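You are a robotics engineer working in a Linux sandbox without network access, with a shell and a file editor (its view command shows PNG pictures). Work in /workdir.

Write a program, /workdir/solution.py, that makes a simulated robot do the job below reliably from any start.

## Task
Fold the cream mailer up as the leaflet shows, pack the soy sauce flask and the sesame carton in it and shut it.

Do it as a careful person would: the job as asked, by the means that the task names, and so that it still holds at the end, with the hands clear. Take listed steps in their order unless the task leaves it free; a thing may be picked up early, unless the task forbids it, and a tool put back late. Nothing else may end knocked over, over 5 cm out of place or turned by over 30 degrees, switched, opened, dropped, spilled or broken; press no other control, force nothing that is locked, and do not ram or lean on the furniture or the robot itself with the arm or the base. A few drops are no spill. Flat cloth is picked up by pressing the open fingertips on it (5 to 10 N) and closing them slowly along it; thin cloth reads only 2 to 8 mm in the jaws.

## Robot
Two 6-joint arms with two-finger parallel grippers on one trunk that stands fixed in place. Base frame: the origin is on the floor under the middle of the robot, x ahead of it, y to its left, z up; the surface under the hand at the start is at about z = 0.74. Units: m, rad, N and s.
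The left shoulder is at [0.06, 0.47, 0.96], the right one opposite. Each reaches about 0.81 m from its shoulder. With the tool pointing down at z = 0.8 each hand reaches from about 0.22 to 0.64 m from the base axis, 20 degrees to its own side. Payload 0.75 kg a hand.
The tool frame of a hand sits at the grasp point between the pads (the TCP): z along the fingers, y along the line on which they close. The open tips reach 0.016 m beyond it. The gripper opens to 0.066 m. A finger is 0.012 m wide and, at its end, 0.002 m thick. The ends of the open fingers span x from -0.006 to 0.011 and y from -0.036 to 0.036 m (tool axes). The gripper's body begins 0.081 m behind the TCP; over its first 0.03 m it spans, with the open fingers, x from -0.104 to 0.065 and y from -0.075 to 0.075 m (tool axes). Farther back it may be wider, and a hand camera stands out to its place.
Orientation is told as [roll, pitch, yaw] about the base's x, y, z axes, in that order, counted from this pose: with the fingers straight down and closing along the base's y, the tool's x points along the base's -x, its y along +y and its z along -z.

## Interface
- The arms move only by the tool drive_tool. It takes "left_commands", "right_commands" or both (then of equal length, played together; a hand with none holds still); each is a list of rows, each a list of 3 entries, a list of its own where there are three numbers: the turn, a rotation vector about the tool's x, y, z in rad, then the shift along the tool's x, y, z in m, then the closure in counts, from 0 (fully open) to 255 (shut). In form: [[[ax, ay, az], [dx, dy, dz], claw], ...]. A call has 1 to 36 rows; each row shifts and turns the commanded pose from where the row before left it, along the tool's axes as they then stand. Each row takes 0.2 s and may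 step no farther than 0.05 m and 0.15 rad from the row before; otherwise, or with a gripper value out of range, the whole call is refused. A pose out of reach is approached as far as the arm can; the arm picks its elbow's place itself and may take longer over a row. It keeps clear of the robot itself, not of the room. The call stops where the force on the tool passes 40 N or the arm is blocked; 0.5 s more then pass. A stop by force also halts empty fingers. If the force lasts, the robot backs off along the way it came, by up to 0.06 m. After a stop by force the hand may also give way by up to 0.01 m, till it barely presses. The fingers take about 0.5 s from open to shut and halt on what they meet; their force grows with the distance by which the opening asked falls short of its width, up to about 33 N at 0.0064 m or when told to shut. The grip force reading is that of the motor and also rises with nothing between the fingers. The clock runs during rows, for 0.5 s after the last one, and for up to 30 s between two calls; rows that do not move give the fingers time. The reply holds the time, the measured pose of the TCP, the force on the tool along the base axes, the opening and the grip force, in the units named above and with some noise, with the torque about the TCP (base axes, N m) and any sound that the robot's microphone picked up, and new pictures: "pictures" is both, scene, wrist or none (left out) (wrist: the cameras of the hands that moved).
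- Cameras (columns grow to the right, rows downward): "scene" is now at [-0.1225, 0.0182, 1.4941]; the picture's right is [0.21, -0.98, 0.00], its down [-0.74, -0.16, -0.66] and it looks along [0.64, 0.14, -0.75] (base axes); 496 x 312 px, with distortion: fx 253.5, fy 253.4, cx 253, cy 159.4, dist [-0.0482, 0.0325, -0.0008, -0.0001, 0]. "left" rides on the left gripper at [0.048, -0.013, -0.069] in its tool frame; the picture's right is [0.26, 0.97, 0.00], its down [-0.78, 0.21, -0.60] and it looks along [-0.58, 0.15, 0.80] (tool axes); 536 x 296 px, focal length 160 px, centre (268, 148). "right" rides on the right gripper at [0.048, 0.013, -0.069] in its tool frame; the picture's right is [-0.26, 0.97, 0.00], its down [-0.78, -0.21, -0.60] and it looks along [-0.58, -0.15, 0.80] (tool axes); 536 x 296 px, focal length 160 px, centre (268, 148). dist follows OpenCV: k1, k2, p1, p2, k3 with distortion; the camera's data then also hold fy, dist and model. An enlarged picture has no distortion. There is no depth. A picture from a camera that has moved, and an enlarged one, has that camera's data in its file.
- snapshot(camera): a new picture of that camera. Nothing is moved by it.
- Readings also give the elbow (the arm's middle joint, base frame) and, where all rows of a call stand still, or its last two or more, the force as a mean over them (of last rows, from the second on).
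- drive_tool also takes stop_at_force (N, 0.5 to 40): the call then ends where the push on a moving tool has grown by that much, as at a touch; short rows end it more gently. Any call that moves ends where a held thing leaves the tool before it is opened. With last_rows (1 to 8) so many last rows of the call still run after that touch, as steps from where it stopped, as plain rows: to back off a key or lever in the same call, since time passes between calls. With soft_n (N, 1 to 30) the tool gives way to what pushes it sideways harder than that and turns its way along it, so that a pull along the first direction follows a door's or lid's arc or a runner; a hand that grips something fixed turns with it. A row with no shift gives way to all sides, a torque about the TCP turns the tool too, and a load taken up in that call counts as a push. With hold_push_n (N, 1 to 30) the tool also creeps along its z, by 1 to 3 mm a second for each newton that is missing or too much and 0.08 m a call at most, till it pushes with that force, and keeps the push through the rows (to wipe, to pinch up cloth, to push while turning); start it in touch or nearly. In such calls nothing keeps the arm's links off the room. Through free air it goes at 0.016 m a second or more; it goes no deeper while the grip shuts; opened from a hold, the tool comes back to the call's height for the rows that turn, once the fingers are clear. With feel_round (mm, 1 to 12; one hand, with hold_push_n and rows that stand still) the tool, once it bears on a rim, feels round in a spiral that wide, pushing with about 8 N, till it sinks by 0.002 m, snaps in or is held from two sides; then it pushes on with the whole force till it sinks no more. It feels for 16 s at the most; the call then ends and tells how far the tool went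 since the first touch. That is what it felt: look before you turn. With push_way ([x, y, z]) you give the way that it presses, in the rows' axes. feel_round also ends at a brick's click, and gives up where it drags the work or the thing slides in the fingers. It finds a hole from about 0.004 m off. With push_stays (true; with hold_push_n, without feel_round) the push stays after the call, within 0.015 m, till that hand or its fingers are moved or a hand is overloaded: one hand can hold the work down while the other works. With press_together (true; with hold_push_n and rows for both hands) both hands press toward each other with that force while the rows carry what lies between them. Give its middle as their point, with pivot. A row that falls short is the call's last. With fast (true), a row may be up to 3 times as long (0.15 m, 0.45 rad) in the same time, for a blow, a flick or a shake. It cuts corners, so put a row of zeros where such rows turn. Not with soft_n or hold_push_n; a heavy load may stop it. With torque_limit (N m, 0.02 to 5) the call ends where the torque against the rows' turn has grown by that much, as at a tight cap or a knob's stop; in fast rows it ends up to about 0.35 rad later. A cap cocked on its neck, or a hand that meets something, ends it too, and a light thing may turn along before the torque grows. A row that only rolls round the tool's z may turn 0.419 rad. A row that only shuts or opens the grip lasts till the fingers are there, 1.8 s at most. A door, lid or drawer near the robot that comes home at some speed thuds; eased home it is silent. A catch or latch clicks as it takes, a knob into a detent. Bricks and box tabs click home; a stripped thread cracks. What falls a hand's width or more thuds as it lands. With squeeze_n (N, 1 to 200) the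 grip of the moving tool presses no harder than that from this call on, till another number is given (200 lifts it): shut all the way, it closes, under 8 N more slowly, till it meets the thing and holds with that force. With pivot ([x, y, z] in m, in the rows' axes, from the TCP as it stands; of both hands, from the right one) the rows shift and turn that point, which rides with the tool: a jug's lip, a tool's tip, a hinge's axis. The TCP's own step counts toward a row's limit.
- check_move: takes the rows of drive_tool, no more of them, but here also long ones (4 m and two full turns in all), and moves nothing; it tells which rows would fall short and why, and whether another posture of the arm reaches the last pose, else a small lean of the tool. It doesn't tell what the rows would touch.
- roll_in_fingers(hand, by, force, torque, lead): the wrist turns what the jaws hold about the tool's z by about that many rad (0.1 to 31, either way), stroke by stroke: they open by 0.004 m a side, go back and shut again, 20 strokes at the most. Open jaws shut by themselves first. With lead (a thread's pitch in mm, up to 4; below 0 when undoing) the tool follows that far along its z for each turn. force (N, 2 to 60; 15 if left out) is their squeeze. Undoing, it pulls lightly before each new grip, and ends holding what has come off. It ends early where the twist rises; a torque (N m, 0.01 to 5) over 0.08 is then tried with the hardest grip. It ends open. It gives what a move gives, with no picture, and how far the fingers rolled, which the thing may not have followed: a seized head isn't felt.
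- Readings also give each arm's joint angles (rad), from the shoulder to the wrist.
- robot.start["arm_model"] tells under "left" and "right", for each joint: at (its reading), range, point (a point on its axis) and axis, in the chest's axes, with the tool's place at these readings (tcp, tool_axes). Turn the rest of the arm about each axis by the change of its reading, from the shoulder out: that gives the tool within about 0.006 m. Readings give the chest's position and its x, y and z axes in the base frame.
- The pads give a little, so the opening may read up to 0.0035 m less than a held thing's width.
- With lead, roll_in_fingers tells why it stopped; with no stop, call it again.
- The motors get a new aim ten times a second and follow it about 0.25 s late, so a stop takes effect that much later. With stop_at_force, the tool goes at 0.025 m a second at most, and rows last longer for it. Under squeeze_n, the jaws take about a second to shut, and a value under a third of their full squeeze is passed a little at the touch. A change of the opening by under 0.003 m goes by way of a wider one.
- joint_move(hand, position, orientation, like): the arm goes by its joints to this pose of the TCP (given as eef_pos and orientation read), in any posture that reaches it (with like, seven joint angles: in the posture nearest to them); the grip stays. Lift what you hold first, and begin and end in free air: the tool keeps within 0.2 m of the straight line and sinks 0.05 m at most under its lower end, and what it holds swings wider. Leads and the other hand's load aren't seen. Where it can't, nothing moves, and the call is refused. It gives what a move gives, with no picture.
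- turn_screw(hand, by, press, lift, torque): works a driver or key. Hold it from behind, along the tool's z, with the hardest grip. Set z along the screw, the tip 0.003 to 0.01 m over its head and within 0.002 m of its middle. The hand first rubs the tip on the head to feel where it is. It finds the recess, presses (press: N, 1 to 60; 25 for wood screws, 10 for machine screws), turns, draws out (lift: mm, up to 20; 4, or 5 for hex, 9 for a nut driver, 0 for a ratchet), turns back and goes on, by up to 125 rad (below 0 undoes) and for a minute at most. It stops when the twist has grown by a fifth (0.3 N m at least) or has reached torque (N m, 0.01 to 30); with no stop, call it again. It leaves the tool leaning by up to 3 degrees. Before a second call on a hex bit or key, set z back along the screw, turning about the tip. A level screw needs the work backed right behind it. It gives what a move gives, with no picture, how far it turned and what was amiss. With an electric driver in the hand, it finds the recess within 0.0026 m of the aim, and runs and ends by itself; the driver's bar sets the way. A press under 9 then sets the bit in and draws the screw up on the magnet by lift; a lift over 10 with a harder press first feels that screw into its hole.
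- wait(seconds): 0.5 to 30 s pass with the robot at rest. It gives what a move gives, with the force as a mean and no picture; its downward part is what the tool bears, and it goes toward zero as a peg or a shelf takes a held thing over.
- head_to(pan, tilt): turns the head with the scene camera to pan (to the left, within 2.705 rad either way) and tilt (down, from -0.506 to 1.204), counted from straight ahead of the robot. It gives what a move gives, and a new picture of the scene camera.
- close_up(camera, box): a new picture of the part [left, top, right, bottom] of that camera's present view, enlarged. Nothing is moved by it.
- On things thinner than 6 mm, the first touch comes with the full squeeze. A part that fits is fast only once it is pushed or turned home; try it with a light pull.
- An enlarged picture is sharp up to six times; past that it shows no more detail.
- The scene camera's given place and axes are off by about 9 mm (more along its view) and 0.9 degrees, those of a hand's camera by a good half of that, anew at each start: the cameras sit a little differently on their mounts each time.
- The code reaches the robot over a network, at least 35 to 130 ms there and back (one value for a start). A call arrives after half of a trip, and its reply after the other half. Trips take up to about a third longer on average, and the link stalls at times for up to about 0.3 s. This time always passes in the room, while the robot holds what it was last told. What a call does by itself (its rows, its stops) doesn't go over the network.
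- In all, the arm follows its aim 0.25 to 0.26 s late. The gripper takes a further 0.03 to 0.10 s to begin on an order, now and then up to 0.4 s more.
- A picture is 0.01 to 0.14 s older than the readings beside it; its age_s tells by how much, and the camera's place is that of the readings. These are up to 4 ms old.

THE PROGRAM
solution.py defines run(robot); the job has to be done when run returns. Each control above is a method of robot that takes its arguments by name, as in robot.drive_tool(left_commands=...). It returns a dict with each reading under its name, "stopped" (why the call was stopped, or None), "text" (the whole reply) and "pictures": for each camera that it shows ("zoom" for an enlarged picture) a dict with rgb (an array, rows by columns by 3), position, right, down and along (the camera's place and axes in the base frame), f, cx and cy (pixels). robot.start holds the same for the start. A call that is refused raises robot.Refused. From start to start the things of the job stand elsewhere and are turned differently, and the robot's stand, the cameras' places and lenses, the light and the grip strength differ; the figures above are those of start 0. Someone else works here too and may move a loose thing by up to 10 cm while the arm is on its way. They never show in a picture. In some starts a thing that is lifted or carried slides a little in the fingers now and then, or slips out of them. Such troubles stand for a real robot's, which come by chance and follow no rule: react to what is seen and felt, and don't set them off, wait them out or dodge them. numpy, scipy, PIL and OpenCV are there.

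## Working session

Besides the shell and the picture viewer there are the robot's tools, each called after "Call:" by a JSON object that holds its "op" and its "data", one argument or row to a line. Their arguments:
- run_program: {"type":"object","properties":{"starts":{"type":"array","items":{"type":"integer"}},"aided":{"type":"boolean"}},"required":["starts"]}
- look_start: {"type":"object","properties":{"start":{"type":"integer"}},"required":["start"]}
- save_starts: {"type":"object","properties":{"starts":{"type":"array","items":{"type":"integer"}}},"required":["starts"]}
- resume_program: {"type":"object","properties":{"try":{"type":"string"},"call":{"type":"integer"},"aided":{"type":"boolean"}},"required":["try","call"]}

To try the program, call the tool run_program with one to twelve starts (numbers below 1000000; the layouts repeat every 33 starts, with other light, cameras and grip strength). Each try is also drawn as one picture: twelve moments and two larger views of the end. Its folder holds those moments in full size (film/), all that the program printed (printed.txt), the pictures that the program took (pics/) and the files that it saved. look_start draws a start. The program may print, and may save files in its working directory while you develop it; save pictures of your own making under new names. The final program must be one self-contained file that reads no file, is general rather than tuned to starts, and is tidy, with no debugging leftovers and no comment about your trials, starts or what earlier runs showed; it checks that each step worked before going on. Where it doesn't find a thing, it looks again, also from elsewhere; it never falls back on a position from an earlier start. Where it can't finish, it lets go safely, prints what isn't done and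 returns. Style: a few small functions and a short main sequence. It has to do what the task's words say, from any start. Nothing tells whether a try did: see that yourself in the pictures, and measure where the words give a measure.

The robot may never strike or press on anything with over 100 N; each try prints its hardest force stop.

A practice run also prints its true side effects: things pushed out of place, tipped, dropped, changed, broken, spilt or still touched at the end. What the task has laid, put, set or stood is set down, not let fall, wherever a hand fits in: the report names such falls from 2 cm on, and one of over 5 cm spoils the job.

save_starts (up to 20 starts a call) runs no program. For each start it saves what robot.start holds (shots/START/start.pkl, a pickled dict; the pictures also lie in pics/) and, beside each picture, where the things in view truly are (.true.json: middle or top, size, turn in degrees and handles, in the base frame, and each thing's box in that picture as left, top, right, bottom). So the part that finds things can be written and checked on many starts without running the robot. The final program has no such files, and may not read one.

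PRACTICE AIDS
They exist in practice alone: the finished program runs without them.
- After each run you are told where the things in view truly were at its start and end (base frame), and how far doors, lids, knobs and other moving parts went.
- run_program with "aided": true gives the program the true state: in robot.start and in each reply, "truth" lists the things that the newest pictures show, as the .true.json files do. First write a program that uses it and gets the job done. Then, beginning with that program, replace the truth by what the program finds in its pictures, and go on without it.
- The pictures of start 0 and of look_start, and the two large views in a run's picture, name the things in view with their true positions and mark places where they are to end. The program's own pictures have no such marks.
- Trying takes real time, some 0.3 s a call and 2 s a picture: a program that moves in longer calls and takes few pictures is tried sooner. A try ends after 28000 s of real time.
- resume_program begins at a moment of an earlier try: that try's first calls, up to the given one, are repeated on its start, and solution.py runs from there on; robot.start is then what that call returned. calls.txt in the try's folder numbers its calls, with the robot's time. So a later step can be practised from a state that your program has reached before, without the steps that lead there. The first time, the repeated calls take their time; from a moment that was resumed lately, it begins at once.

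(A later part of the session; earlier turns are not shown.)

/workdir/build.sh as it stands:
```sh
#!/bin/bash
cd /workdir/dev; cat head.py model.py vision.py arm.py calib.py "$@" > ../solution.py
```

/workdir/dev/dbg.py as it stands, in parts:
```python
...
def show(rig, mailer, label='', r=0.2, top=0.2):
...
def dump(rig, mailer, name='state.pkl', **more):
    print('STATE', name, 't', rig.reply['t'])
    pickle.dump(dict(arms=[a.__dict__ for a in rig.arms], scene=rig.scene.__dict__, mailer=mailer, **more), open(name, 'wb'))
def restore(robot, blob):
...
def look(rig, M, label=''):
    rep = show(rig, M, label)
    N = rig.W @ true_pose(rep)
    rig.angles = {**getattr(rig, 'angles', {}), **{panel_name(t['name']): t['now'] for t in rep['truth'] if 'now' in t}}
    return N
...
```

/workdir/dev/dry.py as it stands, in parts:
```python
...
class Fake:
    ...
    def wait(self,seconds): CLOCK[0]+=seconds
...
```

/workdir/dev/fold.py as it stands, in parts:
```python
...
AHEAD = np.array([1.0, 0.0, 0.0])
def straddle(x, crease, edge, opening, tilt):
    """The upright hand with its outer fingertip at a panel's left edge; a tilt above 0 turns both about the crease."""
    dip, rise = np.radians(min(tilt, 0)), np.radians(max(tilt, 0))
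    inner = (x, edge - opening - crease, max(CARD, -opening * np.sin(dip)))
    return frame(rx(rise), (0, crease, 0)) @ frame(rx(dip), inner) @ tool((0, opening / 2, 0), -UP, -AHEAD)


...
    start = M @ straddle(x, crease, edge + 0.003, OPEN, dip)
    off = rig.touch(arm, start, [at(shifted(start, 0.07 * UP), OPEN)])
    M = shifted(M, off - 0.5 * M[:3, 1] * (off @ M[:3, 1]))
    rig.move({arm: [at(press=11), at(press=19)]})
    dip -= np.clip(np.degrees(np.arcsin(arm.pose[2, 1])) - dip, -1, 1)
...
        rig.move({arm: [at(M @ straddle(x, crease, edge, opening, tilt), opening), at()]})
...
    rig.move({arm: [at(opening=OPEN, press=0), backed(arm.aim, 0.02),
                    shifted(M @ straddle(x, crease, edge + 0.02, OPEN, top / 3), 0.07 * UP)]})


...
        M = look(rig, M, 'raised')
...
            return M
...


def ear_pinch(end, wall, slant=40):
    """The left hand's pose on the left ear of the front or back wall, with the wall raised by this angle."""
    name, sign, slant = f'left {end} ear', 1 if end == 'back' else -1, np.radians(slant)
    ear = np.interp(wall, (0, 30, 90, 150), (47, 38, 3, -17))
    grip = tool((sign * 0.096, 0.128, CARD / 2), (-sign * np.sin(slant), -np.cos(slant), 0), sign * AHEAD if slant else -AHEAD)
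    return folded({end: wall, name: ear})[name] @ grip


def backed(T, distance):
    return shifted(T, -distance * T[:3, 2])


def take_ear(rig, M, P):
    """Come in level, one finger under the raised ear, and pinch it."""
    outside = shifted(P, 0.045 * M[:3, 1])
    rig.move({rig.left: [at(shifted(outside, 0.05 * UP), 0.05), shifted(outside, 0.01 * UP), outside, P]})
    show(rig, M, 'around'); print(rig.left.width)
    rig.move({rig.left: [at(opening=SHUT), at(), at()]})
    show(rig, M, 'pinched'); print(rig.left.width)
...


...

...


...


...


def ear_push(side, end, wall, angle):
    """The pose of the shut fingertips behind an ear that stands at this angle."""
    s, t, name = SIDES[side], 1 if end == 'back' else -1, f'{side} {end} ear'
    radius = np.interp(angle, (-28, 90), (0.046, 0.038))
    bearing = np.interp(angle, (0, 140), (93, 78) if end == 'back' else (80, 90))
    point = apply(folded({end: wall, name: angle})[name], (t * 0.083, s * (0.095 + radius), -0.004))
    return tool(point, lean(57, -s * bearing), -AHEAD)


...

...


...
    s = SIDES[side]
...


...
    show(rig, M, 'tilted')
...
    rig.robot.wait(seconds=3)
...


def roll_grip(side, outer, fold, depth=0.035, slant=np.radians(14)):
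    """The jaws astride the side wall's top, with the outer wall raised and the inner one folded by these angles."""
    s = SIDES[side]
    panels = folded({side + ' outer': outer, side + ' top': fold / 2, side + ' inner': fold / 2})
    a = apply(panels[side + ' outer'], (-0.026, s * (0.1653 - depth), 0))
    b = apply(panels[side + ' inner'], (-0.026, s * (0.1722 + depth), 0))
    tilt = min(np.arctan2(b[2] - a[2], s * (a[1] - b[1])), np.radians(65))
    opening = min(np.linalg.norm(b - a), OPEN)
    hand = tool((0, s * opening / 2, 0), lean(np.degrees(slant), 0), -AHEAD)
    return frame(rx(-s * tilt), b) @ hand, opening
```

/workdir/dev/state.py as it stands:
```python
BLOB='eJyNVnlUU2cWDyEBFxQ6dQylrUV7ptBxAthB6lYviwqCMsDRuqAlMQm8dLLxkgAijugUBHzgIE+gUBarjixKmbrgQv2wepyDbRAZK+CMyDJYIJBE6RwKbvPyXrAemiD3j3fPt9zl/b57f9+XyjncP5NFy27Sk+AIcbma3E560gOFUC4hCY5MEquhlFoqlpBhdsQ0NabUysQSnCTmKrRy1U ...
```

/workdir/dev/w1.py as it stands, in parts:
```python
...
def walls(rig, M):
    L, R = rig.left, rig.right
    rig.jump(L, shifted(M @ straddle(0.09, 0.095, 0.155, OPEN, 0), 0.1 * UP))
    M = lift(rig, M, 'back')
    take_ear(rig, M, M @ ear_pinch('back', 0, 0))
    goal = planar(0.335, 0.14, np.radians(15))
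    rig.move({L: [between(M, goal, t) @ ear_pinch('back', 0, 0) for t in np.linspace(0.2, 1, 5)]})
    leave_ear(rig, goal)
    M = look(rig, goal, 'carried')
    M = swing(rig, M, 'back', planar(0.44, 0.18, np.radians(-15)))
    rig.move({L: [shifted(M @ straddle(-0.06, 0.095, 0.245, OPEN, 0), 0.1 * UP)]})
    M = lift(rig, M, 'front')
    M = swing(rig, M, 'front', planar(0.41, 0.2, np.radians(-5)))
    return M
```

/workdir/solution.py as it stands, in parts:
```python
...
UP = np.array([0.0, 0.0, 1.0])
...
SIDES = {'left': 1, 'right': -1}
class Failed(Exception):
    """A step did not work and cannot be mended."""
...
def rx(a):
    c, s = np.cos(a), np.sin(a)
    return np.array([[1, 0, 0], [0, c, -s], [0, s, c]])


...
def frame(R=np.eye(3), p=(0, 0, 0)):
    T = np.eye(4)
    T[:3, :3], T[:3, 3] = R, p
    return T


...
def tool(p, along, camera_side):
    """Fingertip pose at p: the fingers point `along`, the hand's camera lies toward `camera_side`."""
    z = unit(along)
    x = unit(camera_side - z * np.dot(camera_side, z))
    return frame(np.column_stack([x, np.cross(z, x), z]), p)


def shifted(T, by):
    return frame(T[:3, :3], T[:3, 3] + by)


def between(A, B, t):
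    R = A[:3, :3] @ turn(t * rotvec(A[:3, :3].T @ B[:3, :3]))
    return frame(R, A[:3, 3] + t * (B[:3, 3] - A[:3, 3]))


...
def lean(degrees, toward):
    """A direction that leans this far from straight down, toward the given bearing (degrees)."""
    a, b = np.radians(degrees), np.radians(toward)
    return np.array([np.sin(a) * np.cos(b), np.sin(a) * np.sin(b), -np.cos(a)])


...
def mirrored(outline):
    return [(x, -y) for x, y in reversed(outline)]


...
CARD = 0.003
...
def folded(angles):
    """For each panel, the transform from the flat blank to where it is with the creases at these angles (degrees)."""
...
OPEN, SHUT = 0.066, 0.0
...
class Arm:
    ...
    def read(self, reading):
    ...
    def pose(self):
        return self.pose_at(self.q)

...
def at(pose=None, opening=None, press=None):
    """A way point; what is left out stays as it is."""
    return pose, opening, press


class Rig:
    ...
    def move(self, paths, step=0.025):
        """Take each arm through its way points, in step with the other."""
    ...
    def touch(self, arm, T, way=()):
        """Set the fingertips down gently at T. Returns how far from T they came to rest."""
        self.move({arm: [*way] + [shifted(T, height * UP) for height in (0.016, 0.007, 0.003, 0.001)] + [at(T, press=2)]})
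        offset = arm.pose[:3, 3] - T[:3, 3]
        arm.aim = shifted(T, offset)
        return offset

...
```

View /tmp/a.png

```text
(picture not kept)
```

```bash
cd /workdir
python3 - <<'E'
s=open('dev/fold.py').read()
a=s.index('def raise_edge'); b=s.index('def ear_pinch(')
s=s[:a]+'''def raise_edge(rig, M, x, dip):
    """Press on a flat left ear with one finger, squeeze its edge with the other and tilt it up."""
    arm, crease, edge, top = rig.left, 0.095, 0.1494, 54
    start = M @ straddle(x, crease, edge + 0.003, OPEN, dip)
    off = rig.touch(arm, start, [at(shifted(start, 0.07 * UP), OPEN)])
    M = shifted(M, off - 0.5 * M[:3, 1] * (off @ M[:3, 1]))
    rig.move({arm: [at(press=11), at(press=19)]})
    dip -= np.clip(np.degrees(np.arcsin(arm.pose[2, 1])) - dip, -1, 1)
    for tilt, opening in ((dip, 0.056), (dip + 1.8, 0.048)):
        rig.move({arm: [at(M @ straddle(x, crease, edge, opening, tilt), opening), at()]})
    rig.move({arm: [M @ straddle(x, crease, edge, opening, tilt) for tilt in np.linspace(3, top, 9)] + [at(press=14)] + [at()] * 6})
    rig.move({arm: [at(opening=OPEN, press=0), backed(arm.aim, 0.02),
                    shifted(M @ straddle(x, crease, edge + 0.02, OPEN, top / 3), 0.07 * UP)]})


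def lift(rig, M, end):
    for dip in (-2.4, -3.1, -1.7, -2.4, -3.8, -1.0):
        raise_edge(rig, M, 0.09 if end == 'back' else -0.09, dip)
        M = look(rig, M, 'raised')
        if rig.angles[f'left {end} ear'] > 18:
            return M
    raise Failed('an ear could not be raised')


'''+s[b:]
a=s.index('def hold_panel'); b=s.index('def ear_push(')
s=s[:a]+'''def lid_grip(wall, lid):
    return folded({'back': wall, 'lid': lid})['lid'] @ tool((0.19, -0.064, CARD / 2), (-0.17, 1, 0), -AHEAD)


def take_lid(rig, M, wall):
    grip = M @ lid_grip(wall, 0)
    rig.move({rig.right: [at(shifted(backed(grip, 0.1), 0.03 * UP), OPEN), backed(grip, 0.09), grip, at(opening=SHUT), at(), at()]})
    show(rig, M, 'lid'); print(rig.right.width)
    rig.move({rig.right: [at(press=6)] + [M @ lid_grip(wall + t * (90 - wall), -12 * t) for t in (0.33, 0.67, 1)]})


def nudge_front(rig, M):
    def tips(x, z):
        return M @ tool((x, 0.05, z), lean(20, -90), -AHEAD)
    rig.move({rig.left: [at(tips(-0.105, 0.13), SHUT), tips(-0.105, 0.05), tips(-0.085, 0.048), tips(-0.066, 0.048), at(), at()]})
    show(rig, M, 'nudged')
    rig.move({rig.left: [tips(-0.08, 0.05), tips(-0.09, 0.06), tips(-0.09, 0.13)]})


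'''+s[b:]
a=s.index('def panel_pinch'); b=s.index('def roll_grip(')
s=s[:a]+'''def tilted(M, side, degrees):
    """The mailer tipped about the floor's other edge, so that this side is in the air."""
    pivot = np.array([0, -SIDES[side] * 0.0982, 0])
    R = rx(SIDES[side] * np.radians(degrees))
    return M @ frame(R, pivot - R @ pivot)


def panel_grip(side, outer, top, inner, slant=np.radians(14)):
    s = SIDES[side]
    grip = tool((-0.018, s * 0.208, CARD / 2), (np.sin(slant), -s * np.cos(slant), 0), -AHEAD)
    return folded({side + ' outer': outer, side + ' top': top, side + ' inner': inner})[side + ' inner'] @ grip


def raise_side(rig, arm, holder, M, goal):
    side, hold = arm.name, np.linalg.inv(M) @ holder.aim
    grip = tilted(M, side, 10) @ panel_grip(side, 0, 0, 20)
    ready = shifted(grip, -0.005 * UP)
    outside = shifted(ready, 0.06 * arm.side * M[:3, 1])
    rig.move({holder: [at(press=0)] + [tilted(M, side, angle) @ hold for angle in (3, 6, 10)],
              arm: [at(shifted(outside, 0.1 * UP), OPEN), at(), at(), outside]})
    show(rig, M, 'tilted')
    rig.move({arm: [ready, at(grip, SHUT), at(), at()]})
    show(rig, M, 'pinched'); print(arm.width)
    steps = np.linspace(0.1, 1, 10)
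    boxes = [tilted(between(M, goal, t), side, 10 * max(0, 1 - 1.5 * t)) for t in steps]
    rig.move({holder: [box @ hold for box in boxes] + [at(press=5)],
              arm: [box @ panel_grip(side, 90 * t, 8 * t, 20 - 8 * t) for box, t in zip(boxes, steps)]})
    show(rig, goal, 'stage 1')
    rig.robot.wait(seconds=3)
    rig.move({arm: [goal @ panel_grip(side, outer, 5, 10) for outer in (80, 70, 60, 52)] + [at(opening=0.04)]})
    rig.move({arm: [backed(arm.aim, 0.05)]})
    return look(rig, goal, 'let go')


'''+s[b:]
s=s.replace("""    assert rig.left.width > 0.0015
""","""    assert rig.left.width > 0.0012
""")
open('dev/fold.py','w').write(s)
s=open('dev/w1.py').read()
s=s.replace("lift(rig, M, 'left back ear', 0.09, 54)","lift(rig, M, 'back')").replace("lift(rig, M, 'left front ear', -0.09, 54)","lift(rig, M, 'front')")
open('dev/w1.py','w').write(s)
E
cat > dev/e12.py <<'E'
def run(robot):
    rig, M, d = restore(robot, BLOB)
    rig.W = d['W']
    L, R = rig.left, rig.right
    for a in rig.arms: a.read(robot.start)
    rig.angles = {'back': 70, 'front': 73}
    M = look(rig, M, 'start')
    rig.move({R: [at(press=0), shifted(R.aim, 0.05 * UP), shifted(R.aim, 0.12 * UP)]})
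    take_lid(rig, M, 70)
    M = look(rig, M, 'held')
    nudge_front(rig, M)
    M = look(rig, M, 'released')
    M = raise_side(rig, L, R, M, M)
    dump(rig, M, 'stage1.pkl', W=rig.W)
    def G(*a):
        T, o = roll_grip('left', *a); return at(M @ T, o)
    rig.move({L: [at(shifted(G(45, 20)[0], 0.04 * M[:3, 1] + 0.02 * UP), OPEN), G(45, 20)]}); show(rig, M, 'touch')
    rig.move({L: [G(a, f) for a, f in ((55, 25), (65, 30), (75, 35), (80, 40), (84, 50))]}); show(rig, M, '50')
    rig.move({L: [G(84, f) for f in range(60, 101, 10)]}); show(rig, M, '100')
    for f in (120, 135, 150, 160, 170):
        rig.move({L: [G(86, f - 5), G(86, f)]}); show(rig, M, str(f)); print(L.width, L.opening, L.force)
        if np.linalg.norm(L.force) > 25: return
    rig.move({L: [G(90, 180), at(opening=SHUT), at(), at()]}); show(rig, M, '180'); print(L.width)
    dump(rig, M, W=rig.W)
    rig.move({L: [at(opening=0.04), at()]}); show(rig, M, 'open')
E
./build.sh fold.py dbg.py state.py e12.py && python3 dev/dry.py
```

```text
  0s start [ 13  16 134 -70  57  63] [ 50  49  74  24  39 -46]Traceback (most recent call last):
  File "/workdir/dev/dry.py", line 33, in <module>
    run(Fake())
    ~~~^^^^^^^^
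  File "<string>", line 773, in run
  File "<string>", line 615, in take_lid
  File "<string>", line 428, in move
  File "<string>", line 359, in line
  File "<string>", line 347, in posture
Failed: the right arm cannot reach [0.516 0.131 0.865]
```

```bash
cd /workdir; ls; wc -l dev/*.py; cat build.sh
```

```text
build.sh
dev
mont.py
pics
runs
shots
solution.py
start0
v.py
   48 dev/an2.py
  194 dev/arm.py
   37 dev/base.py
    3 dev/blob.py
  103 dev/calib.py
   73 dev/dbg.py
   40 dev/dry.py
   37 dev/e1.py
   21 dev/e10.py
   29 dev/e11.py
   25 dev/e12.py
   15 dev/e2.py
   19 dev/e3.py
    3 dev/e4.py
   20 dev/e5.py
   21 dev/e6.py
   40 dev/e7.py
   19 dev/e8.py
   28 dev/e9.py
   41 dev/fit0.py
  146 dev/fold.py
   62 dev/geo.py
   84 dev/head.py
    3 dev/lib.py
   73 dev/model.py
    1 dev/state.py
    1 dev/state0.py
    5 dev/tools.py
   90 dev/vision.py
   23 dev/w1.py
 1304 total
#!/bin/bash
cd /workdir/dev; cat head.py model.py vision.py arm.py calib.py "$@" > ../solution.py
```

```bash
cd /workdir; cat dev/head.py dev/model.py dev/arm.py
```

```text
import cv2
import numpy as np
from scipy.optimize import least_squares
from scipy.spatial.transform import Rotation

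TABLE = 0.74
UP = np.array([0.0, 0.0, 1.0])
DOWN = np.diag([-1.0, 1.0, -1.0])
SIDES = {'left': 1, 'right': -1}


class Failed(Exception):
    """A step did not work and cannot be mended."""


# ---------------------------------------------------------------- geometry

def unit(v):
    v = np.asarray(v, float)
    return v / np.linalg.norm(v)


def turn(rotvec):
    return cv2.Rodrigues(np.asarray(rotvec, float))[0]


def rotvec(R):
    return Rotation.from_matrix(R).as_rotvec()


def rx(a):
    c, s = np.cos(a), np.sin(a)
    return np.array([[1, 0, 0], [0, c, -s], [0, s, c]])


def ry(a):
    c, s = np.cos(a), np.sin(a)
    return np.array([[c, 0, s], [0, 1, 0], [-s, 0, c]])


def rz(a):
    c, s = np.cos(a), np.sin(a)
    return np.array([[c, -s, 0], [s, c, 0], [0, 0, 1]])


def frame(R=np.eye(3), p=(0, 0, 0)):
    T = np.eye(4)
    T[:3, :3], T[:3, 3] = R, p
    return T


def apply(T, points):
    return np.asarray(points, float) @ T[:3, :3].T + T[:3, 3]


def planar(x, y, heading):
    return frame(rz(heading), (x, y, TABLE))


def tool(p, along, camera_side):
    """Fingertip pose at p: the fingers point `along`, the hand's camera lies toward `camera_side`."""
    z = unit(along)
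    x = unit(camera_side - z * np.dot(camera_side, z))
    return frame(np.column_stack([x, np.cross(z, x), z]), p)


def shifted(T, by):
    return frame(T[:3, :3], T[:3, 3] + by)


def between(A, B, t):
    R = A[:3, :3] @ turn(t * rotvec(A[:3, :3].T @ B[:3, :3]))
    return frame(R, A[:3, 3] + t * (B[:3, 3] - A[:3, 3]))


def gap(A, B):
    return np.linalg.norm(A[:3, 3] - B[:3, 3]), np.linalg.norm(rotvec(A[:3, :3].T @ B[:3, :3]))


def lean(degrees, toward):
    """A direction that leans this far from straight down, toward the given bearing (degrees)."""
    a, b = np.radians(degrees), np.radians(toward)
    return np.array([np.sin(a) * np.cos(b), np.sin(a) * np.sin(b), -np.cos(a)])


# ---------------------------------------------------------------- the mailer
# Its frame: origin on the table under the floor's middle, x toward the lid, y to the left, z up.

def mirrored(outline):
    return [(x, -y) for x, y in reversed(outline)]


def whole(half):
    return half + mirrored(half)


def make_panels():
    """name: (parent, a point on the crease, the crease's axis, outline in the flat blank)"""
    ear = [(0.0622, 0.095), (0.0622, 0.145), (0.0664, 0.1494), (0.1074, 0.1494), (0.1216, 0.1246), (0.1234, 0.095)]
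    panels = {
        'floor': (None, (0, 0), (1, 0), whole([(-0.059, 0.0982), (0.059, 0.0982)])),
        'front': ('floor', (-0.059, 0), (0, 1),
                  whole([(-0.1146, 0.002), (-0.118, 0.008), (-0.1254, 0.011), (-0.1254, 0.095), (-0.059, 0.095)])),
        'back': ('floor', (0.059, 0), (0, -1), whole([(0.059, 0.095), (0.1259, 0.095)])),
        'lid': ('back', (0.1259, 0), (0, -1), whole([(0.1259, 0.087), (0.2406, 0.087)])),
        'flap': ('lid', (0.2406, 0), (0, -1), whole([(0.2406, 0.0822), (0.2806, 0.0822), (0.2886, 0.0802), (0.295, 0.076),
                                                     (0.2994, 0.0698), (0.3016, 0.0602)])),
    }
    for side, s in SIDES.items():
        for name, parent, y, outline in (
            ('front ear', 'front', 0.095, [(-x, y) for x, y in reversed(ear)]),
            ('back ear', 'back', 0.095, ear),
            ('outer', 'floor', 0.0982, [(-0.0595, 0.0982), (-0.0603, 0.1653), (0.0603, 0.1653), (0.0595, 0.0982)]),
            ('top', side + ' outer', 0.1653, [(-0.0559, 0.1653), (-0.0558, 0.1722), (0.0558, 0.1722), (0.0559, 0.1653)]),
            ('inner', side + ' top', 0.1722, [(-0.0558, 0.1722), (-0.0532, 0.2362), (0.0532, 0.2362), (0.0558, 0.1722)]),
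            ('wing', 'lid', 0.087, [(0.1292, 0.087), (0.1306, 0.0966), (0.134, 0.105), (0.141, 0.1154), (0.151, 0.1256),
                                    (0.1674, 0.138), (0.1776, 0.1446), (0.214, 0.1446), (0.2346, 0.087)]),
        ):
            panels[f'{side} {name}'] = parent, (0, s * y), (s, 0), outline if s > 0 else mirrored(outline)
    return panels


def within(outline, point):
    return cv2.pointPolygonTest(np.float32(outline) * 1000, tuple(1000.0 * np.asarray(point)), False) >= 0


def make_rim(step=0.006):
    """Points on the blank's free edges and slots: (panel, point, outward normal)."""
    slots = [[(x + dx, y + dy) for dx, dy in ((-0.0125, -0.0026), (0.0125, -0.0026), (0.0125, 0.0026), (-0.0125, 0.0026))]
             for x in (-0.031, 0.031) for y in (-0.0916, 0.0916)]
    rim = []
    for name, loop in [(name, panel[3]) for name, panel in PANELS.items()] + [('slot', slot) for slot in slots]:
        loop = np.array(loop)
        for a, b in zip(loop, np.roll(loop, -1, 0)):
            length = np.linalg.norm(b - a)
            normal = np.array([a[1] - b[1], b[0] - a[0]]) / length
            count = int(length / step + 0.3)
            for t in (np.arange(count) + 0.5) / max(count, 1):
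                p = a + t * (b - a)
                if name == 'slot' or not any(within(panel[3], p + 0.004 * normal) for panel in PANELS.values()):
                    rim.append(('floor' if name == 'slot' else name, p, normal))
    return rim


CARD = 0.003
PANELS = make_panels()
RIM = make_rim()


def folded(angles):
    """For each panel, the transform from the flat blank to where it is with the creases at these angles (degrees)."""
    frames = {None: np.eye(4)}
    for name, (parent, point, axis, _) in PANELS.items():
        R, p = turn(np.radians(angles.get(name, 0)) * np.array([*axis, 0])), np.array([*point, CARD / 2])
        frames[name] = frames[parent] @ frame(R, p - R @ p)
    return frames


# ---------------------------------------------------------------- arms

TIP = 0.016
WRIST_TO_TIP = 0.1997 + TIP
UPPER, UPPER_BEND, FOREARM = np.hypot(0.3, 0.05955), np.arctan2(0.05955, 0.3), 0.3
FLANGE = np.array([[0, 0, 1], [0, 1, 0], [-1, 0, 0.0]])
LOW = np.array([-3.0, -1.78, 0.06, -3.0, -1.80, -3.0])
HIGH = np.array([3.0, 1.19, 3.07, 3.0, 2.16, 3.0])
FRICTION = np.radians([0.1, 0.8, 0.5, 0.25, 0.2, 0.3])
SAG = np.radians([0.0, 0.15, 0.11, 0.7, 0.7, 0.0])
OPEN, SHUT = 0.066, 0.0


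def forward(shoulder, q):
    """Fingertip pose, elbow and wrist for the joint angles q."""
    R1 = rz(q[0]) @ ry(q[1])
    R2 = R1 @ ry(q[2] - np.pi / 2)
    elbow = shoulder + R1 @ (0.05955, 0, 0.3)
    wrist = elbow + R2[:, 0] * FOREARM
    R = R2 @ rx(q[3]) @ ry(q[4]) @ rx(q[5]) @ FLANGE
    return frame(R, wrist + R[:, 2] * WRIST_TO_TIP), elbow, wrist


def inverse(shoulder, T):
    """The postures that give the fingertip pose T, joint limits aside."""
    d = T[:3, 3] - T[:3, 2] * WRIST_TO_TIP - shoulder
    span = np.linalg.norm(d)
    if span > UPPER + FOREARM - 0.004:
        return []
    q0 = np.arctan2(d[1], d[0])
    lift = np.arctan2(d[2], np.hypot(d[0], d[1])) + np.arccos((UPPER ** 2 + span ** 2 - FOREARM ** 2) / (2 * UPPER * span))
    bend = np.pi - np.arccos((UPPER ** 2 + FOREARM ** 2 - span ** 2) / (2 * UPPER * FOREARM))
    q1 = np.pi / 2 - lift - UPPER_BEND
    q2 = bend - lift + np.pi / 2 - q1
    M = (rz(q0) @ ry(q1 + q2 - np.pi / 2)).T @ T[:3, :3] @ FLANGE.T
    pitch = np.arccos(np.clip(M[0, 0], -1, 1))
    return [np.array([q0, q1, q2, np.arctan2(s * M[1, 0], -s * M[2, 0]), s * pitch, np.arctan2(s * M[0, 1], s * M[0, 2])])
            for s in (1, -1)]


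def gravity(q, press=0.0):
    """The torque on each joint from the arm's weight, and from pressing down with the fingertips."""
    T, elbow, wrist = forward(np.zeros(3), q)
    across, along = rz(q[0])[:, 1], unit(wrist - elbow)
    load = -press / 9.81
    hand = 0.81 * (T[:3, :3] @ (-0.018, 0, 0.095)) + load * (T[:3, 3] - wrist)
    fore = 0.73 * 0.185 * along + (0.81 + load) * (wrist - elbow) + hand
    upper = (0.79 * 0.65 + 1.54 + load) * elbow + fore
    pitch_axis = turn(along * q[3]) @ across
    return -9.81 * np.array([0] + [axis @ np.cross(m, UP) for axis, m in
                                   ((across, upper), (across, fore), (along, hand), (pitch_axis, hand))] + [0])


class Arm:
    """One arm with its calibration, its last readings and its standing command."""

    def __init__(self, name, reading):
        self.name, self.side = name, SIDES[name]
        self.shoulder = np.array([0.06, 0.47 * self.side, 0.96])
        self.signs = np.array([-self.side, 1, 1, -self.side, 1, -self.side])
        self.errors = np.zeros(15)      # joint zeros, shoulder shift, camera shift, camera turn
        self.opening, self.press = OPEN, 0.0
        self.read(reading)
        T = forward(self.shoulder, self.q)[0]
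        self.mount = np.linalg.inv(T) @ Camera(reading['pictures'][name]).pose
        self.command = self.q.copy()
        self.lead = np.zeros(6)
        self.aim = self.pose

    def read(self, reading):
        self.q = np.delete(reading[self.name + '_joint angles'], 2) * self.signs
        tcp = frame(Rotation.from_euler('xyz', reading[self.name + '_orientation']).as_matrix() @ DOWN, reading[self.name + '_eef_pos'])
        exact = inverse(self.shoulder, shifted(tcp, tcp[:3, 2] * TIP))
        if exact and abs(self.q[4]) > 0.15:
            self.q = min(exact, key=lambda q: np.abs(q - self.q).max())
        self.width = reading[self.name + '_grip_width']
        self.force = np.array(reading[self.name + '_ft_force'])

    def pose_at(self, q, errors=None):
        errors = self.errors if errors is None else errors
        return forward(self.shoulder + errors[6:9], q + errors[:6])[0]

    def camera_at(self, q, errors=None):
        errors = self.errors if errors is None else errors
        return self.pose_at(q, errors) @ self.mount @ frame(turn(errors[12:]), errors[9:12])

    @property
    def pose(self):
        return self.pose_at(self.q)

    def postures(self, T):
        """The readings, within the joints' limits, at which the fingertips are truly at T."""
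        found = [q - self.errors[:6] for q in inverse(self.shoulder + self.errors[6:9], T)]
        return [q for q in found if np.all(q > LOW) and np.all(q < HIGH)]

    def posture(self, T, near=None):
        found = [q for q in self.postures(T) if q[4] > 0]
        if not found:
            raise Failed(f'the {self.name} arm cannot reach {T[:3, 3].round(3)}')
        return found[0]

    def tcp(self, q):
        T = forward(self.shoulder, q)[0]
        return shifted(T, -TIP * T[:3, 2])

    def line(self, pose=None, opening=None, press=None):
        """The way from the present aim to a new one, as a function of 0..1. Wide turns follow the joints."""
        A, v, a = self.aim, self.opening, self.press
        B, w, b = (old if new is None else new for old, new in zip((A, v, a), (pose, opening, press)))
        first = self.posture(A, self.command)
        last = self.posture(B, first)

        def point(t):
            T = between(A, B, t)
            if gap(A, B)[1] > 0.6:
                T[:3, :3] = self.pose_at(first + t * (last - first))[:3, :3]
            return T, v + t * (w - v), a + t * (b - a)
        return point

    def row(self, T, opening, press):
        """The row that takes the fingertips on to T, leading each joint by its friction and its load."""
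        last = self.posture(self.aim, self.command)
        q = self.posture(T, last)
        if np.abs(q - last).max() > 1.5:
            raise Failed(f'the {self.name} wrist would have to flip')
        free = np.array([1, not press, not press, 1, 1, 1])
        self.lead = np.clip(self.lead + 4 * free * (q - last), -FRICTION, FRICTION)
        command = q + self.lead - SAG * gravity(q, press)
        step = np.linalg.inv(self.tcp(self.command)) @ self.tcp(command)
        self.command, self.aim, self.opening, self.press = command, T, opening, press
        return [rotvec(step[:3, :3]).tolist(), step[:3, 3].tolist(), round(255 * (1 - opening / OPEN))]


def at(pose=None, opening=None, press=None):
    """A way point; what is left out stays as it is."""
    return pose, opening, press


class Rig:
    """Both arms and the cameras."""

    def __init__(self, robot):
        self.robot = robot
        self.left, self.right = Arm('left', robot.start), Arm('right', robot.start)
        self.arms = (self.left, self.right)
        self.reply = robot.start

    def note(self, reply):
        self.reply = reply
        for arm in self.arms:
            arm.read(reply)
        return reply

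    def jump(self, arm, T, posture=None):
        """Go by the joints, through free air."""
        q = arm.posture(T, arm.q) if posture is None else posture
        arm.lead = FRICTION * np.sign(q - arm.q)
        arm.command, arm.aim = q + arm.lead - SAG * gravity(q), T
        tcp = arm.tcp(arm.command)
        self.note(self.robot.joint_move(hand=arm.name, position=tcp[:3, 3].tolist(),
                                        orientation=Rotation.from_matrix(tcp[:3, :3] @ DOWN).as_euler('xyz').tolist(),
                                        like=np.insert(arm.command * arm.signs, 2, 0).tolist()))

    def play(self, rows):
        count = max(len(r) for r in rows.values())
        for i in range(0, count, 36):
            self.note(self.robot.drive_tool(**{arm.name + '_commands': r[i:i + 36] for arm, r in rows.items()}))
            if self.reply['stopped']:
                for arm in rows:
                    arm.command, arm.aim, arm.lead, arm.press = arm.q.copy(), arm.pose, np.zeros(6), 0.0
                raise Failed('a move was stopped: ' + str(self.reply['stopped']))

    def move(self, paths, step=0.025):
        """Take each arm through its way points, in step with the other."""
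        rows = {arm: [] for arm in paths}
        for leg in range(max(len(path) for path in paths.values())):
            lines, count = {}, 1
            for arm, path in paths.items():
                point = path[leg] if leg < len(path) else at()
                lines[arm] = arm.line(*point) if isinstance(point, tuple) else arm.line(point)
                samples = [lines[arm](t) for t in np.linspace(0, 1, 7)]
                for (A, _, a), (B, _, b) in zip(samples, samples[1:]):
                    count = max(count, int(np.ceil(6 * np.max(np.r_[gap(A, B), abs(b - a)] / (step, 0.125, 8.1)))))
            for arm, line in lines.items():
                rows[arm] += [arm.row(*line(t)) for t in np.arange(1, count + 1) / count]
        self.play(rows)

    def touch(self, arm, T, way=()):
        """Set the fingertips down gently at T. Returns how far from T they came to rest."""
        self.move({arm: [*way] + [shifted(T, height * UP) for height in (0.016, 0.007, 0.003, 0.001)] + [at(T, press=2)]})
        offset = arm.pose[:3, 3] - T[:3, 3]
        arm.aim = shifted(T, offset)
        return offset
```

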